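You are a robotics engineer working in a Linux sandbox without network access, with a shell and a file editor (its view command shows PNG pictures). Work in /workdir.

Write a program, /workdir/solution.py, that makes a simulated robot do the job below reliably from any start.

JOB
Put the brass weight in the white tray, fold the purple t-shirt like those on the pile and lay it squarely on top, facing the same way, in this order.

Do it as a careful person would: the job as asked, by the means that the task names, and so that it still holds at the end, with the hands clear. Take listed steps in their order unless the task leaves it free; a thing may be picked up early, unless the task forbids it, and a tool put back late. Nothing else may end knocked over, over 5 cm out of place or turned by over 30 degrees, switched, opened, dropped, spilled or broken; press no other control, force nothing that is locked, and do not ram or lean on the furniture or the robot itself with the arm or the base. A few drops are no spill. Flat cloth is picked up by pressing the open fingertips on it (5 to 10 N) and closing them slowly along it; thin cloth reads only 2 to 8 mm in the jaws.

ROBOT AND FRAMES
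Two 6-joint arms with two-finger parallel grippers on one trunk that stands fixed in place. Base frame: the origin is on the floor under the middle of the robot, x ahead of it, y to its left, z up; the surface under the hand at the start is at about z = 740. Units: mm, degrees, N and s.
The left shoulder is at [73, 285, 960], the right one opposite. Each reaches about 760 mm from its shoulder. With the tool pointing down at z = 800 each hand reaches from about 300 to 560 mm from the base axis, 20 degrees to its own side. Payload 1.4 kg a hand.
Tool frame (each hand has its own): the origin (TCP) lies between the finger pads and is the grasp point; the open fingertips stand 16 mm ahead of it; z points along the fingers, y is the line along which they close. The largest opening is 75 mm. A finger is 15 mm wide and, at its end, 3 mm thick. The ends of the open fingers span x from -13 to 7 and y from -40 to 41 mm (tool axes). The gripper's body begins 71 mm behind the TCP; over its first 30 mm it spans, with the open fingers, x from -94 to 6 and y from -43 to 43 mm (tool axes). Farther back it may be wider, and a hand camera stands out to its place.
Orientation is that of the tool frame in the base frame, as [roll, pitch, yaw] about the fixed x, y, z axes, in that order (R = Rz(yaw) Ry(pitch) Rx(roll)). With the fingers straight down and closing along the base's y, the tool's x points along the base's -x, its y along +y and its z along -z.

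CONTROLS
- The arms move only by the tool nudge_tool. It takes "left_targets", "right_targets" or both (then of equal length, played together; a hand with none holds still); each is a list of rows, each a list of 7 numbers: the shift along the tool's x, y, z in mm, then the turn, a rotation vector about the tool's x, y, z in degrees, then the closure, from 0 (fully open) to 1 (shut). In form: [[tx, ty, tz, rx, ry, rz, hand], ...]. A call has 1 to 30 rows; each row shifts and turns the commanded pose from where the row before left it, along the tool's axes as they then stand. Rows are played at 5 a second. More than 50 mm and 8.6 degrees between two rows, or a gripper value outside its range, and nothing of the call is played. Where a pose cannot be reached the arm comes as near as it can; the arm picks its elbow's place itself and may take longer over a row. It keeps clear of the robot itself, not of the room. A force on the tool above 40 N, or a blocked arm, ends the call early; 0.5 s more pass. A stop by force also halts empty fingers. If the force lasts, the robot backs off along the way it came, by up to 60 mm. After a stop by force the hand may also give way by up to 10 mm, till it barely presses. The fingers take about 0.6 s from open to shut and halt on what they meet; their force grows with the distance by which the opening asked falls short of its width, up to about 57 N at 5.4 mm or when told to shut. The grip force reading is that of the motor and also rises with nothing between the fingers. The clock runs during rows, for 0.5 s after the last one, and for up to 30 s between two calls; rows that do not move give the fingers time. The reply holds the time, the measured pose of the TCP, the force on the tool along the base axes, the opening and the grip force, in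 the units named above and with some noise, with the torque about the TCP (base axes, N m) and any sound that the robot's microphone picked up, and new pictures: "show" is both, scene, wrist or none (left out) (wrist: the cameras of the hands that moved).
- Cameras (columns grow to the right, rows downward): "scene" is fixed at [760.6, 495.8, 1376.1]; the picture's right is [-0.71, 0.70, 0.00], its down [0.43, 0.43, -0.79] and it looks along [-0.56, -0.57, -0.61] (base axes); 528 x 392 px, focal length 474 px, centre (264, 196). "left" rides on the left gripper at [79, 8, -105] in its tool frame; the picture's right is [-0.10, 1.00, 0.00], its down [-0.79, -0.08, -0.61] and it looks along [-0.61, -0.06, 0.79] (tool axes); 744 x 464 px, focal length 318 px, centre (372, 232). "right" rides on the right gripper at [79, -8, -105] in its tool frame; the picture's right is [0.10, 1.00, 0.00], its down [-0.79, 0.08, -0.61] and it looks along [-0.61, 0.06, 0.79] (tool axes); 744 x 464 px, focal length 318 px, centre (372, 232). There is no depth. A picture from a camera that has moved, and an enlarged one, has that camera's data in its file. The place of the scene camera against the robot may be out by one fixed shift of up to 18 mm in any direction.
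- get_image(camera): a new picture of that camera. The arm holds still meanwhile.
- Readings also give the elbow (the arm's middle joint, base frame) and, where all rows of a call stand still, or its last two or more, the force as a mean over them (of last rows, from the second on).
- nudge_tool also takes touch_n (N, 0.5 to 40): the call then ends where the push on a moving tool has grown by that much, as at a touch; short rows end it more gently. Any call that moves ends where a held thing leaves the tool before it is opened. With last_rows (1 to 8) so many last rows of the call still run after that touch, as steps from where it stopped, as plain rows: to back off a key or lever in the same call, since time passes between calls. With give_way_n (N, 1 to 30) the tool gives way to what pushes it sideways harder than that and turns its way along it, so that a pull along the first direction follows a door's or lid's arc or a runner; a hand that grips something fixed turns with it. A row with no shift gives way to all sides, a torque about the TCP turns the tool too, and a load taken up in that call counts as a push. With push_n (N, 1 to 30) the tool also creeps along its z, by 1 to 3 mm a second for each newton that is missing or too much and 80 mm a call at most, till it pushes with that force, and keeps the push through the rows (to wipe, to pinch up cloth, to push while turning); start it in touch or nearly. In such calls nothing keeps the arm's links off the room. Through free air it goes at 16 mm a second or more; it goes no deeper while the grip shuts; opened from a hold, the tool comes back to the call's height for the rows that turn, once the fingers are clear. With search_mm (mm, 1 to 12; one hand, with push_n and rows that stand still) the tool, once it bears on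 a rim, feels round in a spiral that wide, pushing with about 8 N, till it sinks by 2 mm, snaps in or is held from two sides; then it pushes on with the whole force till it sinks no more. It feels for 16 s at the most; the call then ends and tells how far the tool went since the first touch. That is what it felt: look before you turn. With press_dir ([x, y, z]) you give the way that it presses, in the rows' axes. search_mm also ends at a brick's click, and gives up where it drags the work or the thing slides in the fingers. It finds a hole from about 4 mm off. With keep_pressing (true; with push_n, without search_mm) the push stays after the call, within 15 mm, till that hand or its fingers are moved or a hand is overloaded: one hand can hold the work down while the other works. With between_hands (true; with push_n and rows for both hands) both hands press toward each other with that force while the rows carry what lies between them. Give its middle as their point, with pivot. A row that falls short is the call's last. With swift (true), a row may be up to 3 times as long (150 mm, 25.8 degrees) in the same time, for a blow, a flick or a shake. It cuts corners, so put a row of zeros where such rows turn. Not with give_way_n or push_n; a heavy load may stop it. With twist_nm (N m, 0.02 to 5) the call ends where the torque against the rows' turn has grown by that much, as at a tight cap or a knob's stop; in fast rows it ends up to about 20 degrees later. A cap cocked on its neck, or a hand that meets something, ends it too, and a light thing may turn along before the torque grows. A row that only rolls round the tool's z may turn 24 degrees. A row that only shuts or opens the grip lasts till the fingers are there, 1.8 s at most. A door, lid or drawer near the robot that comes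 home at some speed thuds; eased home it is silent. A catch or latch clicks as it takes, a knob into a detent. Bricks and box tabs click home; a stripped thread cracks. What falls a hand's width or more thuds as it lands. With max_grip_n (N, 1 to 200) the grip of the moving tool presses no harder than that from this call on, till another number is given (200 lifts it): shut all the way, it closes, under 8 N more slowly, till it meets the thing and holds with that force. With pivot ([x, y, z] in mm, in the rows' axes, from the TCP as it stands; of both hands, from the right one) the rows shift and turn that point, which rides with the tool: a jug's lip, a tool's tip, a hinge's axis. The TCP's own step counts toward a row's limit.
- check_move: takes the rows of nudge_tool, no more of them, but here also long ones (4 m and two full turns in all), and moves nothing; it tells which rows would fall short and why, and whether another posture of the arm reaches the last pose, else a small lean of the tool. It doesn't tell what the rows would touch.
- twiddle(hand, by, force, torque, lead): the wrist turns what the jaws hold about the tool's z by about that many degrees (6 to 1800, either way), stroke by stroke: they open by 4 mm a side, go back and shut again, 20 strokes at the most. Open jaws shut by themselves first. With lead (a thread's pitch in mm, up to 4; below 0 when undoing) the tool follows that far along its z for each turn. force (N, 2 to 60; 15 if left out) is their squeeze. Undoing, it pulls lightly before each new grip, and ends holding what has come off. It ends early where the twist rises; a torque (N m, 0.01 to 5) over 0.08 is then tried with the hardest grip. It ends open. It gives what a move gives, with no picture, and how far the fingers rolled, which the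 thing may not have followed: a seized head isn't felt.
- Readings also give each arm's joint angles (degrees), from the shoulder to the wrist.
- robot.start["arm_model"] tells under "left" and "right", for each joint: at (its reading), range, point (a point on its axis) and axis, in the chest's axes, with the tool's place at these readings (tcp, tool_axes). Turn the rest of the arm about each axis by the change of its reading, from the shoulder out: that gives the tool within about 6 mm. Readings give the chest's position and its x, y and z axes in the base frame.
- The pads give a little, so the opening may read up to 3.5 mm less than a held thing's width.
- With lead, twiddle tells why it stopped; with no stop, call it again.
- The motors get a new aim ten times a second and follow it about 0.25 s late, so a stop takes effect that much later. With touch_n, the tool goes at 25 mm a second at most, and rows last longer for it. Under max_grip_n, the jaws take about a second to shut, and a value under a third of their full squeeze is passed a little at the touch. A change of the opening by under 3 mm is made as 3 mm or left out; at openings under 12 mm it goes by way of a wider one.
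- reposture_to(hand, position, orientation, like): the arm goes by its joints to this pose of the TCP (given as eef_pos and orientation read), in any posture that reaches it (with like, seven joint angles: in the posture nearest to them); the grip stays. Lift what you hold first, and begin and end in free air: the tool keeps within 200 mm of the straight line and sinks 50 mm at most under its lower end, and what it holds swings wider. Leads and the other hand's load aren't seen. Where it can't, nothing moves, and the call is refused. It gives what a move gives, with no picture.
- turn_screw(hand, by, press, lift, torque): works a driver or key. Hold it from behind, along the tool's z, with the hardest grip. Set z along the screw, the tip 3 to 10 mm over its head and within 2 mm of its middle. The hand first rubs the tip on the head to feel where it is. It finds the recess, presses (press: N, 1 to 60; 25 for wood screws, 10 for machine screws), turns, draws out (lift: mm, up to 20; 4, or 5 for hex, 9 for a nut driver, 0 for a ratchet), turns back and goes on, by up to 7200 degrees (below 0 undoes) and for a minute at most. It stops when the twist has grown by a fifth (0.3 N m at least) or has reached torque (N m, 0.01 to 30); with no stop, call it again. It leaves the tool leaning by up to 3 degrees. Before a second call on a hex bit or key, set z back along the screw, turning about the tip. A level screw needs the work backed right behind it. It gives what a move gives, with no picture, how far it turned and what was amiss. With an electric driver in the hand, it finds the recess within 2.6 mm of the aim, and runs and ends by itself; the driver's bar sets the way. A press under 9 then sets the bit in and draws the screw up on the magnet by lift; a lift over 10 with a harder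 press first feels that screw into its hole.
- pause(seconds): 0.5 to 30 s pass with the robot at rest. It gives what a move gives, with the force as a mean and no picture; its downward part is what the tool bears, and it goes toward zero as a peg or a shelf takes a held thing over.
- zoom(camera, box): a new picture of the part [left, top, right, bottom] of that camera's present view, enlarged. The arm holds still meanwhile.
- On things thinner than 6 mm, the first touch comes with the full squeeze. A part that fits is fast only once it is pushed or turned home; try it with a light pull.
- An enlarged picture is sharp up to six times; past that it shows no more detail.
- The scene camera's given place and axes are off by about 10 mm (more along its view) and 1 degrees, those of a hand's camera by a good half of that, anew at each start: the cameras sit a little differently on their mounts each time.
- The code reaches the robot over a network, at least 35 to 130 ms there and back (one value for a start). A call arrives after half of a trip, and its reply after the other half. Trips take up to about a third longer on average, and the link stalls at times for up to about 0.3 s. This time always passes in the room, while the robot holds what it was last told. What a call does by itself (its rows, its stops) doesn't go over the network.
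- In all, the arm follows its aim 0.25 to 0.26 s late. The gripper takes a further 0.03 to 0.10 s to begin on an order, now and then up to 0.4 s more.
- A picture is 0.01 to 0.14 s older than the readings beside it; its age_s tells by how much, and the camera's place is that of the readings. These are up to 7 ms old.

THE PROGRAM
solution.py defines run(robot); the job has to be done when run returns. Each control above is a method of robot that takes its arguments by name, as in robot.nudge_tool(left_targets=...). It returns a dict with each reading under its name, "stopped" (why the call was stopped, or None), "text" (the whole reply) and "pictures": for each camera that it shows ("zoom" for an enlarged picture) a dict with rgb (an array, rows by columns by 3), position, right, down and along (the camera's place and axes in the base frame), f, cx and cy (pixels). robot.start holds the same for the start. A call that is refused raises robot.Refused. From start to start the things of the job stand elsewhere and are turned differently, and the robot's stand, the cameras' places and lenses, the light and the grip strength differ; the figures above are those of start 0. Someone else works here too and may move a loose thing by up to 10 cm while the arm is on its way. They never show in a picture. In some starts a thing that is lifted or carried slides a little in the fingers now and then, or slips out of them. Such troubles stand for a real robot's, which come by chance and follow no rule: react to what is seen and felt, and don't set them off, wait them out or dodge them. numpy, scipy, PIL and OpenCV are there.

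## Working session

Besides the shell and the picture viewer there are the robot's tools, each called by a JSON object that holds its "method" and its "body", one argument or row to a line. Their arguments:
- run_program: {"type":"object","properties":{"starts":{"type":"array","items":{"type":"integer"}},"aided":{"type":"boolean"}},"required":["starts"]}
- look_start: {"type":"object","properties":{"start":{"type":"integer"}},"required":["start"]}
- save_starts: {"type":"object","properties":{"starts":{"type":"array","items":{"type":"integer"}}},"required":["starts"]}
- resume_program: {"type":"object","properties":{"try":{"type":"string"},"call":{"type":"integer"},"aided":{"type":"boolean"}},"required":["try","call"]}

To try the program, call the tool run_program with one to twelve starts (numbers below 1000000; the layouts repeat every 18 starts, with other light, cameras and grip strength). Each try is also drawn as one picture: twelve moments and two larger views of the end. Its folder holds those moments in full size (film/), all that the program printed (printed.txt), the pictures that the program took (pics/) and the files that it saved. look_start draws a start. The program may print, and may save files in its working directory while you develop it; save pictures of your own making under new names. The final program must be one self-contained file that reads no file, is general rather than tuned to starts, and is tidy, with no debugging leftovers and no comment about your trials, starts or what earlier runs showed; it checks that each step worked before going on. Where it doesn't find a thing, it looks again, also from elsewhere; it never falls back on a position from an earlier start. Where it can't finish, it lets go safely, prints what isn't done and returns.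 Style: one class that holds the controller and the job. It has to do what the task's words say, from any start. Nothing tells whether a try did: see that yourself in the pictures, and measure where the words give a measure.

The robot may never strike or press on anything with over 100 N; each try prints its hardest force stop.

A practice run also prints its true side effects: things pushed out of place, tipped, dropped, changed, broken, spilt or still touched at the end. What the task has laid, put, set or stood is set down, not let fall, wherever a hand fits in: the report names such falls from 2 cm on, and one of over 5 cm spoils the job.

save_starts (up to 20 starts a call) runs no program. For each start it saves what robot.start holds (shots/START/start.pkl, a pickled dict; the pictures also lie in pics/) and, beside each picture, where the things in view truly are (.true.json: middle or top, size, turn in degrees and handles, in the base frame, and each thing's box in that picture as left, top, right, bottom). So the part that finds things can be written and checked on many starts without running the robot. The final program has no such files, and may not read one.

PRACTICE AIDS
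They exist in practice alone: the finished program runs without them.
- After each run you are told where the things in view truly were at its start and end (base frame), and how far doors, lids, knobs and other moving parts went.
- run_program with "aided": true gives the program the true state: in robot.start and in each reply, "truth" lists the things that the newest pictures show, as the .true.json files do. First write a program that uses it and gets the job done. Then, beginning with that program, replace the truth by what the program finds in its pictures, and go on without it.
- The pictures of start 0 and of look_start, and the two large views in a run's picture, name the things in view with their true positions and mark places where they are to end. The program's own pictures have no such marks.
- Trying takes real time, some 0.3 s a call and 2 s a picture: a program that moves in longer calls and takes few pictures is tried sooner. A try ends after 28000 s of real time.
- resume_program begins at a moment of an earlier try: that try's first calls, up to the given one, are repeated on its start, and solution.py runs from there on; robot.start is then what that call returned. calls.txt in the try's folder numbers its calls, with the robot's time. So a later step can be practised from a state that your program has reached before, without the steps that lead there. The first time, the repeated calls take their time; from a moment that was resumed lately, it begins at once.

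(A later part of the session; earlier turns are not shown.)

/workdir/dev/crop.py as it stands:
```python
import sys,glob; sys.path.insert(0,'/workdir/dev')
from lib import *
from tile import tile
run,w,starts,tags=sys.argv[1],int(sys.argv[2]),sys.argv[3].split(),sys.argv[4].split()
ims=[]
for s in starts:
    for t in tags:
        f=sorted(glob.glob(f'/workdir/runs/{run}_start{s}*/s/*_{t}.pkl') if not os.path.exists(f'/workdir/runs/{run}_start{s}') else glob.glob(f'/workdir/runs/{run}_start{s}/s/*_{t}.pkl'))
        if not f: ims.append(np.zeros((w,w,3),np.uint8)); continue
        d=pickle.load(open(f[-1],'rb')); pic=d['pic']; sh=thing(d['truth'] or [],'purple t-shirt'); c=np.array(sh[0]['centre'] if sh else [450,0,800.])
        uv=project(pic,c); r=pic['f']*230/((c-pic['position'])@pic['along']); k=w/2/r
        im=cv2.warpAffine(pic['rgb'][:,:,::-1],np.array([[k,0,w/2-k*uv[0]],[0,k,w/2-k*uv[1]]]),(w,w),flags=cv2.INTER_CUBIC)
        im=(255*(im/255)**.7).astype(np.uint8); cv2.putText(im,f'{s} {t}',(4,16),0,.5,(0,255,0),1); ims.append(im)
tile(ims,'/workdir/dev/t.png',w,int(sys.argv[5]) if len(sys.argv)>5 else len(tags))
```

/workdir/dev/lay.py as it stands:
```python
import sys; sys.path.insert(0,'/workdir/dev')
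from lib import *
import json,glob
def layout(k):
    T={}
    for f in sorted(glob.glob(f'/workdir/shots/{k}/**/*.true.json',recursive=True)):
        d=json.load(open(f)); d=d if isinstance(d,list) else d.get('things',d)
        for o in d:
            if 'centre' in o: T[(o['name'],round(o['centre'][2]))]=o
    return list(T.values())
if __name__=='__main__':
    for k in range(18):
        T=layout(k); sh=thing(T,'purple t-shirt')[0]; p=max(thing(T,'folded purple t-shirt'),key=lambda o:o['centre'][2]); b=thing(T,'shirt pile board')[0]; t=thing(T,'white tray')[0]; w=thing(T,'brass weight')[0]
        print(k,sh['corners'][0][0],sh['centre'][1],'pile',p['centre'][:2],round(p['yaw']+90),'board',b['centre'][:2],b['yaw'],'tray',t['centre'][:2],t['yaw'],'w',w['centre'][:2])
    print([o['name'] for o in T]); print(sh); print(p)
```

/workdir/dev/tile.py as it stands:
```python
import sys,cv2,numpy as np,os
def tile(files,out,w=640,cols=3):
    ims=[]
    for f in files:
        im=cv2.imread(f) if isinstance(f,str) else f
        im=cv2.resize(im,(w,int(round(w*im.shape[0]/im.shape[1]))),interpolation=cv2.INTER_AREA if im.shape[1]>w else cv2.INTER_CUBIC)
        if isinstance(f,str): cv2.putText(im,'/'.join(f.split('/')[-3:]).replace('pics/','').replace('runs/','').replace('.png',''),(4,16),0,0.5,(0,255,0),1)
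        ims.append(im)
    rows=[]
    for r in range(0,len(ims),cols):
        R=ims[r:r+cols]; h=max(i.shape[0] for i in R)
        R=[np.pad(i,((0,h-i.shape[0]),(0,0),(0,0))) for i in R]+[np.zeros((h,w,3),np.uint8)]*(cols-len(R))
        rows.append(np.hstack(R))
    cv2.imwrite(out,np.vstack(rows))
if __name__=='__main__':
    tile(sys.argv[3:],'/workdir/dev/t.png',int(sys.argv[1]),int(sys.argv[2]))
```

{"method": "run_program", "body": {
  "starts": [0,1,3,4,5,7,8,12,13,17],
  "aided": true
}}

```text
start 0: the program ran to its end; ended at 115 s after 72 calls; force stops 0; side effects: none; picture: runs/017_start0/film.png
truly, at the start (base frame, mm): brass weight middle [332.0, -154.0, 757.0], turned 71.0 degrees; white tray top [392.0, 241.0, 752.0], turned 90.0 degrees; purple t-shirt middle [479.0, -355.0, 742.0], its own corners (two of the hem, then the upper outer ends) [[248.0, -188.0, 742.0], [248.0, -521.0, 742.0], [594.0, -607.0, 743.0], [594.0, -103.0, 743.0]], the middle of its top edge [682.0, -355.0, 742.0], 100% lying open; folded purple t-shirt middle [388.0, 68.0, 779.0], turned -88.0 degrees; folded purple t-shirt middle [398.0, 73.0, 758.0], turned -91.0 degrees; shirt pile board middle [384.0, 123.0, 744.0], turned -90.0 degrees; white tray middle [392.0, 241.0, 759.0], turned -90.0 degrees
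truly, at the end (base frame, mm): brass weight middle [394.0, 244.0, 769.0], turned 121.0 degrees; white tray top [392.0, 241.0, 752.0], turned 90.0 degrees; purple t-shirt middle [385.0, 82.0, 799.0], its own corners (two of the hem, then the upper outer ends) [[459.0, 162.0, 793.0], [457.0, 5.0, 808.0], [451.0, 22.0, 803.0], [450.0, 67.0, 794.0]], the middle of its top edge [504.0, 66.0, 791.0], 34% lying open; folded purple t-shirt middle [400.0, 71.0, 779.0], turned -91.0 degrees; folded purple t-shirt middle [398.0, 73.0, 758.0], turned -91.0 degrees; shirt pile board middle [384.0, 123.0, 744.0], turned -90.0 degrees; white tray middle [392.0, 241.0, 759.0], turned -90.0 degrees

start 1: the program ran to its end; ended at 119 s after 73 calls; force stops 0; side effects: none; picture: runs/017_start1/film.png
truly, at the start (base frame, mm): brass weight middle [311.0, -43.0, 757.0], turned 118.0 degrees; white tray top [374.0, 333.0, 752.0], turned 102.0 degrees; purple t-shirt middle [429.0, -255.0, 742.0], its own corners (two of the hem, then the upper outer ends) [[198.0, -88.0, 742.0], [198.0, -421.0, 742.0], [544.0, -507.0, 743.0], [544.0, -3.0, 743.0]], the middle of its top edge [632.0, -255.0, 742.0], 100% lying open; folded purple t-shirt middle [403.0, 163.0, 779.0], turned -77.0 degrees; folded purple t-shirt middle [414.0, 176.0, 758.0], turned -80.0 degrees; shirt pile board middle [389.0, 216.0, 744.0], turned -78.0 degrees; white tray middle [374.0, 333.0, 759.0], turned -78.0 degrees
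truly, at the end (base frame, mm): brass weight middle [377.0, 336.0, 769.0], turned 177.0 degrees; white tray top [374.0, 333.0, 752.0], turned 102.0 degrees; purple t-shirt middle [382.0, 175.0, 800.0], its own corners (two of the hem, then the upper outer ends) [[444.0, 243.0, 796.0], [472.0, 135.0, 808.0], [426.0, 169.0, 798.0], [466.0, 204.0, 793.0]], the middle of its top edge [499.0, 160.0, 791.0], 32% lying open; folded purple t-shirt middle [404.0, 163.0, 779.0], turned -77.0 degrees; folded purple t-shirt middle [414.0, 176.0, 758.0], turned -80.0 degrees; shirt pile board middle [389.0, 216.0, 744.0], turned -78.0 degrees; white tray middle [374.0, 333.0, 759.0], turned -78.0 degrees

start 3: the program ran to its end; ended at 158 s after 90 calls; force stops 0; side effects: none; picture: runs/017_start3/film.png
truly, at the start (base frame, mm): brass weight middle [297.0, -169.0, 757.0], turned 67.0 degrees; white tray top [501.0, 200.0, 752.0], turned 93.0 degrees; purple t-shirt middle [530.0, -405.0, 742.0], its own corners (two of the hem, then the upper outer ends) [[298.0, -238.0, 742.0], [298.0, -571.0, 742.0], [644.0, -657.0, 743.0], [644.0, -152.0, 743.0]], the middle of its top edge [732.0, -405.0, 742.0], 100% lying open; folded purple t-shirt middle [505.0, 27.0, 779.0], turned -86.0 degrees; folded purple t-shirt middle [517.0, 34.0, 758.0], turned -88.0 degrees; shirt pile board middle [499.0, 82.0, 744.0], turned -87.0 degrees; white tray middle [501.0, 200.0, 759.0], turned -87.0 degrees
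truly, at the end (base frame, mm): brass weight middle [509.0, 199.0, 769.0], turned 118.0 degrees; white tray top [501.0, 200.0, 752.0], turned 93.0 degrees; purple t-shirt middle [483.0, 9.0, 804.0], its own corners (two of the hem, then the upper outer ends) [[555.0, 35.0, 799.0], [546.0, 34.0, 802.0], [534.0, 31.0, 803.0], [535.0, -35.0, 802.0]], the middle of its top edge [609.0, -7.0, 791.0], 29% lying open; folded purple t-shirt middle [505.0, 27.0, 779.0], turned -86.0 degrees; folded purple t-shirt middle [517.0, 34.0, 758.0], turned -88.0 degrees; shirt pile board middle [499.0, 82.0, 744.0], turned -87.0 degrees; white tray middle [501.0, 200.0, 759.0], turned -87.0 degrees

start 4: the program ran to its end; ended at 123 s after 83 calls; force stops 0; side effects: none; picture: runs/017_start4/film.png
truly, at the start (base frame, mm): brass weight middle [471.0, -148.0, 757.0], turned 90.0 degrees; white tray top [526.0, 241.0, 752.0], turned 83.0 degrees; purple t-shirt middle [579.0, -355.0, 742.0], its own corners (two of the hem, then the upper outer ends) [[348.0, -188.0, 742.0], [348.0, -521.0, 742.0], [694.0, -607.0, 743.0], [694.0, -103.0, 743.0]], the middle of its top edge [782.0, -355.0, 742.0], 100% lying open; folded purple t-shirt middle [499.0, 71.0, 779.0], turned -96.0 degrees; folded purple t-shirt middle [509.0, 68.0, 758.0], turned -99.0 degrees; shirt pile board middle [503.0, 125.0, 744.0], turned -97.0 degrees; white tray middle [526.0, 241.0, 759.0], turned -97.0 degrees
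truly, at the end (base frame, mm): brass weight middle [532.0, 238.0, 769.0], turned 128.0 degrees; white tray top [526.0, 242.0, 752.0], turned 83.0 degrees; purple t-shirt middle [490.0, 68.0, 802.0], its own corners (two of the hem, then the upper outer ends) [[572.0, 114.0, 795.0], [565.0, 8.0, 800.0], [550.0, 78.0, 797.0], [602.0, 103.0, 790.0]], the middle of its top edge [586.0, -5.0, 791.0], 32% lying open; folded purple t-shirt middle [499.0, 71.0, 779.0], turned -96.0 degrees; folded purple t-shirt middle [509.0, 68.0, 758.0], turned -98.0 degrees; shirt pile board middle [503.0, 125.0, 744.0], turned -97.0 degrees; white tray middle [526.0, 242.0, 759.0], turned -97.0 degrees

start 5: the program ran to its end; ended at 110 s after 74 calls; force stops 0; side effects: none; picture: runs/017_start5/film.png
truly, at the start (base frame, mm): brass weight middle [386.0, -4.0, 757.0], turned 71.0 degrees; white tray top [494.0, 400.0, 752.0], turned 86.0 degrees; purple t-shirt middle [579.0, -205.0, 742.0], its own corners (two of the hem, then the upper outer ends) [[348.0, -38.0, 742.0], [348.0, -371.0, 742.0], [694.0, -457.0, 743.0], [694.0, 48.0, 743.0]], the middle of its top edge [782.0, -205.0, 742.0], 100% lying open; folded purple t-shirt middle [476.0, 228.0, 779.0], turned -93.0 degrees; folded purple t-shirt middle [486.0, 228.0, 758.0], turned -96.0 degrees; shirt pile board middle [477.0, 283.0, 744.0], turned -94.0 degrees; white tray middle [494.0, 400.0, 759.0], turned -94.0 degrees
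truly, at the end (base frame, mm): brass weight middle [497.0, 402.0, 769.0], turned 129.0 degrees; white tray top [494.0, 400.0, 752.0], turned 86.0 degrees; purple t-shirt middle [460.0, 259.0, 800.0], its own corners (two of the hem, then the upper outer ends) [[552.0, 331.0, 782.0], [587.0, 187.0, 800.0], [462.0, 336.0, 796.0], [516.0, 206.0, 816.0]], the middle of its top edge [573.0, 232.0, 797.0], 27% lying open; folded purple t-shirt middle [476.0, 228.0, 779.0], turned -93.0 degrees; folded purple t-shirt middle [486.0, 228.0, 758.0], turned -96.0 degrees; shirt pile board middle [477.0, 283.0, 744.0], turned -94.0 degrees; white tray middle [494.0, 400.0, 759.0], turned -94.0 degrees

start 7: the program ran to its end; ended at 108 s after 71 calls; force stops 0; side effects: none; picture: runs/017_start7/film.png
truly, at the start (base frame, mm): brass weight middle [277.0, -24.0, 757.0], turned 107.0 degrees; white tray top [347.0, 320.0, 752.0], turned 90.0 degrees; purple t-shirt middle [429.0, -255.0, 742.0], its own corners (two of the hem, then the upper outer ends) [[198.0, -88.0, 742.0], [198.0, -421.0, 742.0], [544.0, -507.0, 743.0], [544.0, -3.0, 743.0]], the middle of its top edge [632.0, -255.0, 742.0], 100% lying open; folded purple t-shirt middle [344.0, 147.0, 779.0], turned -88.0 degrees; folded purple t-shirt middle [354.0, 152.0, 758.0], turned -91.0 degrees; shirt pile board middle [340.0, 202.0, 744.0], turned -90.0 degrees; white tray middle [347.0, 320.0, 759.0], turned -90.0 degrees
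truly, at the end (base frame, mm): brass weight middle [351.0, 321.0, 769.0], turned 171.0 degrees; white tray top [347.0, 320.0, 752.0], turned 90.0 degrees; purple t-shirt middle [332.0, 168.0, 798.0], its own corners (two of the hem, then the upper outer ends) [[410.0, 254.0, 777.0], [456.0, 104.0, 803.0], [370.0, 173.0, 795.0], [417.0, 194.0, 796.0]], the middle of its top edge [443.0, 135.0, 799.0], 32% lying open; folded purple t-shirt middle [344.0, 147.0, 779.0], turned -88.0 degrees; folded purple t-shirt middle [354.0, 152.0, 758.0], turned -91.0 degrees; shirt pile board middle [340.0, 202.0, 744.0], turned -90.0 degrees; white tray middle [347.0, 320.0, 759.0], turned -90.0 degrees

start 8: the program ran to its end; ended at 104 s after 72 calls; force stops 0; side effects: none; picture: runs/017_start8/film.png
truly, at the start (base frame, mm): brass weight middle [363.0, -15.0, 757.0], turned 79.0 degrees; white tray top [461.0, 329.0, 752.0], turned 83.0 degrees; purple t-shirt middle [479.0, -255.0, 742.0], its own corners (two of the hem, then the upper outer ends) [[248.0, -88.0, 742.0], [248.0, -421.0, 742.0], [594.0, -507.0, 743.0], [594.0, -3.0, 743.0]], the middle of its top edge [682.0, -255.0, 742.0], 100% lying open; folded purple t-shirt middle [435.0, 159.0, 779.0], turned -96.0 degrees; folded purple t-shirt middle [445.0, 156.0, 758.0], turned -98.0 degrees; shirt pile board middle [439.0, 213.0, 744.0], turned -97.0 degrees; white tray middle [461.0, 329.0, 759.0], turned -97.0 degrees
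truly, at the end (base frame, mm): brass weight middle [479.0, 331.0, 769.0], turned 128.0 degrees; white tray top [461.0, 329.0, 752.0], turned 83.0 degrees; purple t-shirt middle [414.0, 155.0, 803.0], its own corners (two of the hem, then the upper outer ends) [[518.0, 222.0, 793.0], [491.0, 112.0, 799.0], [479.0, 168.0, 795.0], [462.0, 85.0, 817.0]], the middle of its top edge [523.0, 143.0, 791.0], 30% lying open; folded purple t-shirt middle [435.0, 159.0, 779.0], turned -96.0 degrees; folded purple t-shirt middle [445.0, 156.0, 758.0], turned -98.0 degrees; shirt pile board middle [439.0, 213.0, 744.0], turned -97.0 degrees; white tray middle [461.0, 329.0, 759.0], turned -97.0 degrees

start 12: the program ran to its end; ended at 118 s after 80 calls; force stops 0; side effects: none; picture: runs/017_start12/film.png
truly, at the start (base frame, mm): brass weight middle [353.0, -55.0, 757.0], turned 84.0 degrees; white tray top [479.0, 350.0, 752.0], turned 102.0 degrees; purple t-shirt middle [529.0, -255.0, 742.0], its own corners (two of the hem, then the upper outer ends) [[298.0, -88.0, 742.0], [298.0, -421.0, 742.0], [644.0, -507.0, 743.0], [644.0, -3.0, 743.0]], the middle of its top edge [732.0, -255.0, 742.0], 100% lying open; folded purple t-shirt middle [509.0, 180.0, 779.0], turned -77.0 degrees; folded purple t-shirt middle [519.0, 192.0, 758.0], turned -80.0 degrees; shirt pile board middle [495.0, 233.0, 744.0], turned -78.0 degrees; white tray middle [479.0, 350.0, 759.0], turned -78.0 degrees
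truly, at the end (base frame, mm): brass weight middle [483.0, 347.0, 769.0], turned 136.0 degrees; white tray top [479.0, 350.0, 752.0], turned 102.0 degrees; purple t-shirt middle [498.0, 180.0, 801.0], its own corners (two of the hem, then the upper outer ends) [[562.0, 280.0, 794.0], [602.0, 165.0, 797.0], [586.0, 194.0, 797.0], [572.0, 190.0, 803.0]], the middle of its top edge [610.0, 191.0, 791.0], 31% lying open; folded purple t-shirt middle [509.0, 180.0, 779.0], turned -77.0 degrees; folded purple t-shirt middle [519.0, 192.0, 758.0], turned -80.0 degrees; shirt pile board middle [495.0, 233.0, 744.0], turned -78.0 degrees; white tray middle [479.0, 350.0, 759.0], turned -78.0 degrees

start 13: the program ran to its end; ended at 122 s after 73 calls; force stops 0; side effects: none; picture: runs/017_start13/film.png
truly, at the start (base frame, mm): brass weight middle [324.0, -23.0, 757.0], turned 72.0 degrees; white tray top [469.0, 348.0, 752.0], turned 84.0 degrees; purple t-shirt middle [529.0, -255.0, 742.0], its own corners (two of the hem, then the upper outer ends) [[298.0, -88.0, 742.0], [298.0, -421.0, 742.0], [644.0, -507.0, 743.0], [644.0, -3.0, 743.0]], the middle of its top edge [732.0, -255.0, 742.0], 100% lying open; folded purple t-shirt middle [445.0, 177.0, 779.0], turned -95.0 degrees; folded purple t-shirt middle [455.0, 175.0, 758.0], turned -98.0 degrees; shirt pile board middle [448.0, 231.0, 744.0], turned -96.0 degrees; white tray middle [469.0, 348.0, 759.0], turned -96.0 degrees
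truly, at the end (base frame, mm): brass weight middle [478.0, 347.0, 769.0], turned 129.0 degrees; white tray top [469.0, 348.0, 752.0], turned 84.0 degrees; purple t-shirt middle [433.0, 183.0, 803.0], its own corners (two of the hem, then the upper outer ends) [[513.0, 222.0, 798.0], [519.0, 136.0, 792.0], [501.0, 218.0, 802.0], [499.0, 152.0, 812.0]], the middle of its top edge [542.0, 174.0, 791.0], 29% lying open; folded purple t-shirt middle [445.0, 177.0, 779.0], turned -95.0 degrees; folded purple t-shirt middle [455.0, 175.0, 758.0], turned -98.0 degrees; shirt pile board middle [448.0, 231.0, 744.0], turned -96.0 degrees; white tray middle [469.0, 348.0, 759.0], turned -96.0 degrees

start 17: the program ran to its end; ended at 95 s after 59 calls; force stops 0; side effects: demo tee is still touched; picture: runs/017_start17/film.png
truly, at the start (base frame, mm): brass weight middle [349.0, -38.0, 757.0], turned 117.0 degrees; white tray top [416.0, 316.0, 752.0], turned 80.0 degrees; purple t-shirt middle [479.0, -255.0, 742.0], its own corners (two of the hem, then the upper outer ends) [[248.0, -88.0, 742.0], [248.0, -421.0, 742.0], [594.0, -507.0, 743.0], [594.0, -2.0, 743.0]], the middle of its top edge [682.0, -255.0, 742.0], 100% lying open; folded purple t-shirt middle [379.0, 147.0, 779.0], turned -99.0 degrees; folded purple t-shirt middle [389.0, 144.0, 758.0], turned -102.0 degrees; shirt pile board middle [386.0, 201.0, 744.0], turned -100.0 degrees; white tray middle [416.0, 316.0, 759.0], turned -100.0 degrees
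truly, at the end (base frame, mm): brass weight middle [434.0, 311.0, 769.0], turned 167.0 degrees; white tray top [416.0, 316.0, 752.0], turned 80.0 degrees; purple t-shirt middle [505.0, -123.0, 749.0], its own corners (two of the hem, then the upper outer ends) [[309.0, -104.0, 742.0], [316.0, -159.0, 742.0], [593.0, -58.0, 741.0], [615.0, -174.0, 749.0]], the middle of its top edge [675.0, -115.0, 742.0], 41% lying open; folded purple t-shirt middle [379.0, 147.0, 779.0], turned -99.0 degrees; folded purple t-shirt middle [389.0, 144.0, 758.0], turned -102.0 degrees; shirt pile board middle [386.0, 201.0, 744.0], turned -100.0 degrees; white tray middle [416.0, 316.0, 759.0], turned -100.0 degrees
```

```bash
cd /workdir; python dev/ev.py 017; python dev/crop.py 017 250 "0 4 8 1 3 12 5 7 13 17" "over end" 8; tail -12 runs/017_start17/log.txt | cut -c1-200 | head -3; grep -B4 ENDED runs/017_start17/log.txt | cut -c1-220
```

```text
017 0 L0 {'inset': 18}   
   strip yaw 1.4 len 423 hem [89,-92] sh [86,-89] own [32,-44,54,-55] top 764 us ['[416.4  92.4]']
   END near [[-120,107],[-114,-81]] far [[91,116],[75,-105]] neck [104,-3] own [[57,92],[58,-65],[52,-48],[50,-3]] top 822
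   half L:-13.6/1.0 9.7/19.0 R:-8.7/32.0 -5.2/21.0 3.3/19.0 7.7/15.0 w 2.5; 3.2; 4.8 2.7; 5.1;
017 1 L1 {'inset': 28, 'rlean': 37}   
   strip yaw 3.5 len 415 hem [100,-92] sh [94,-86] own [33,-59,53,-46] top 772 us ['[407.6  92.7]']
   END near [[-108,116],[-124,-77]] far [[85,117],[68,-109]] neck [92,-24] own [[57,69],[60,-43],[23,1],[70,26]] top 823
   half L:-22.6/44.0 -0.2/32.0 4.2/30.0 R:-18.3/26.0 7.5/18.0 4.7/27.0 w 2.5; 2.8; 2.8; 5.0 6.4;
017 3 L3 {'inset': 28, 'rlean': 37}   
   strip yaw -2.2 len 413 hem [53,-80] sh [87,-114] own [-26,-3,20,-62] top 773 us ['[413.9  97.1]']
   END near [[-113,81],[-115,-90]] far [[100,56],[56,-132]] neck [101,-41] own [[50,4],[41,4],[29,2],[26,-64]] top 830
   half L:-14.3/-4.0 1.9/None R:-16.8/51.0 17.8/30.0 1.0/29.0 w 2.3; 2.0; 1.7; 2.6; 4.0 7.6;
017 4 L4 {'inset': 18}   
   strip yaw 2.5 len 418 hem [90,-85] sh [85,-80] own [24,-34,71,-59] top 769 us ['[415.4  94.6]']
   END near [[-98,93],[-120,-85]] far [[98,106],[98,-112]] neck [94,-66] own [[68,50],[72,-56],[50,12],[99,43]] top 828
   half L:-24.4/4.0 2.5/30.0 6.7/28.0 5.2/24.0 5.1/None R:-11.4/26.0 3.7/23.0 w 2.4; 2.6; 6.4 7.5;
017 5 L5 {'inset': 38, 'rlean': 41}   
   strip yaw 2.9 len 412 hem [125,-64] sh [94,-34] own [62,-34,102,-17] top 775 us ['[411.6  97.2]']
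   END near [[-120,102],[-100,-69]] far [[78,115],[108,-53]] neck [97,9] own [[71,107],[113,-35],[-20,107],[41,-20]] top 824
   half L:-12.6/39.0 6.2/40.0 R:-22.3/41.0 0.4/64.0 10.9/46.0 13.5/42.0 3.4/37.0 w 2.8; 1.6; 6.8 6.0;
017 7 L7 {'inset': 38, 'rlean': 41}   
   strip yaw 3.9 len 420 hem [104,-89] sh [96,-81] own [37,-48,63,-37] top 766 us ['[410.6  98.4]']
   END near [[-111,107],[-100,-87]] far [[79,127],[84,-95]] neck [99,-15] own [[70,105],[110,-47],[27,25],[75,44]] top 827
   half L:-18.1/51.0 0.2/44.0 4.0/41.0 R:-6.6/38.0 4.3/45.0 12.9/44.0 6.3/37.0 w 3.0; 2.7; 7.2 6.4;
017 8 L8 {'inset': 18}   
   strip yaw 0.6 len 408 hem [89,-84] sh [80,-75] own [21,-24,49,-77] top 773 us ['[415.5  92.7]']
   END near [[-117,73],[-112,-91]] far [[87,83],[65,-114]] neck [89,-7] own [[76,71],[61,-41],[43,14],[35,-71]] top 827
   half L:-20.0/-25.0 5.9/30.0 16.6/22.0 4.0/17.0 R:-12.4/36.0 0.5/11.0 6.9/10.0 5.4/16.0 w 4.1; 2.0; 7.0 7.0;
017 12 L12 {'inset': 28, 'rlean': 37}  ['ENDED stopped in row 6 (left hand): the held thing left'] 
   strip yaw 1.1 len 413 hem [99,-82] sh [97,-80] own [29,-35,77,-40] top 768 us ['[412.6  97.7]']
   END near [[-109,93],[-114,-85]] far [[85,105],[71,-118]] neck [101,-12] own [[74,86],[87,-36],[78,-4],[64,-4]] top 824
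   half L:-29.8/16.0 5.4/41.0 10.8/36.0 3.3/30.0 R:-15.5/29.0 None/28.0 w 2.3; 2.5; 6.5 7.6;
017 13 L13 {'inset': 38, 'rlean': 41}   
   strip yaw 1.8 len 408 hem [106,-89] sh [97,-80] own [44,-47,73,-47] top 773 us ['[414.6  95.8]']
   END near [[-116,79],[-101,-88]] far [[79,111],[103,-80]] neck [97,5] own [[64,51],[77,-34],[52,46],[56,-20]] top 826
   half L:-24.0/13.0 11.9/46.0 3.1/46.0 5.6/41.0 R:-20.5/45.0 -0.1/44.0 7.4/42.0 w 2.8; 2.8; 8.4 6.0;
017 17 L17 {'inset': 28, 'rlean': 37} EXC Refused: the controller broke the call off; the robot may have moved  
   strip yaw 1.4 len 406 hem [99,-76] sh [99,-76] own [33,-17,74,-45] top 770 us ['[414.1  96.8]']
   half L:-22.1/-13.0 0.2/34.0 4.0/33.0 R:-14.3/41.0 7.0/33.0 w 2.3; 2.7;
  File "/workdir/dev/wrap.py", line 30, in play
    e=super().play(steps,**kw); r=s.readings
  File "/workdir/dev/job.py", line 367, in play
```

View /workdir/dev/t.png

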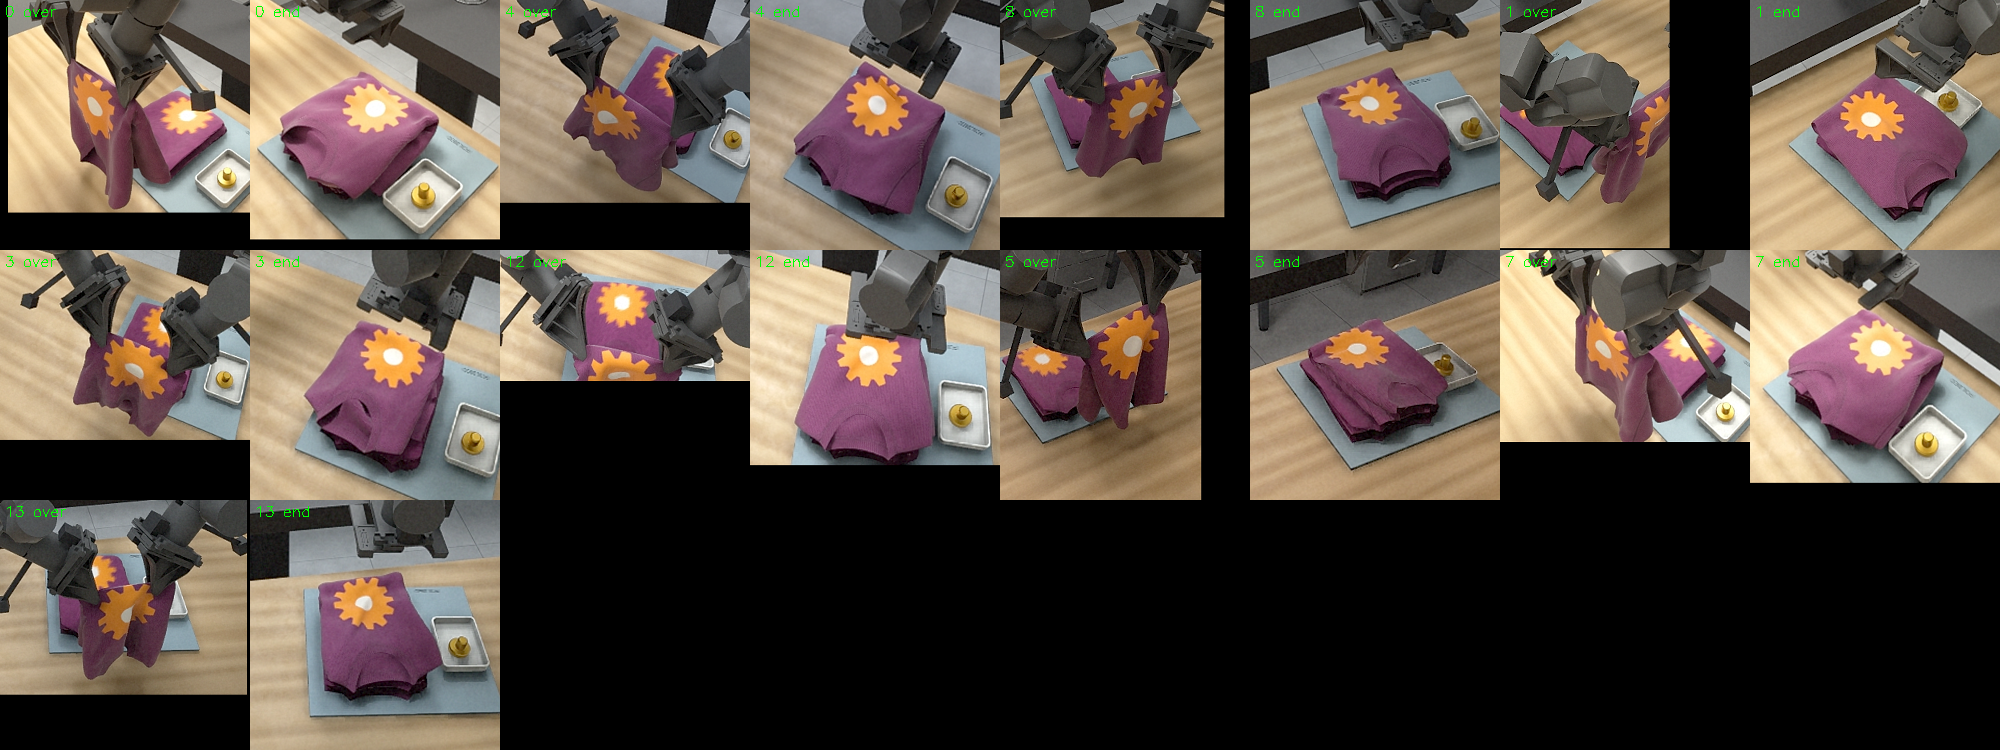

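```bash
cd /workdir; python dev/crop.py 017 480 "0 7 4 8" "scene_strip over" 4; grep -B6 EXC runs/017_start17/log.txt | cut -c1-220; grep -n "def second" -A12 dev/seq.py dev/seq2.py | cut -c1-200 | head -40
```

```text
NOTE half L 0.2 34.0
  look 26 right
NOTE half R 7.0 33.0
press        t=72 n=11 gap=(-7, 'ha', 'ha') | l [473 -94 756] d=[ 9 -3 25] tilt=27 F=[-2  2  6] w=69.5 g=0
  look 27 left
NOTE half L 4.0 33.0
EXC * Z, None, width)
```

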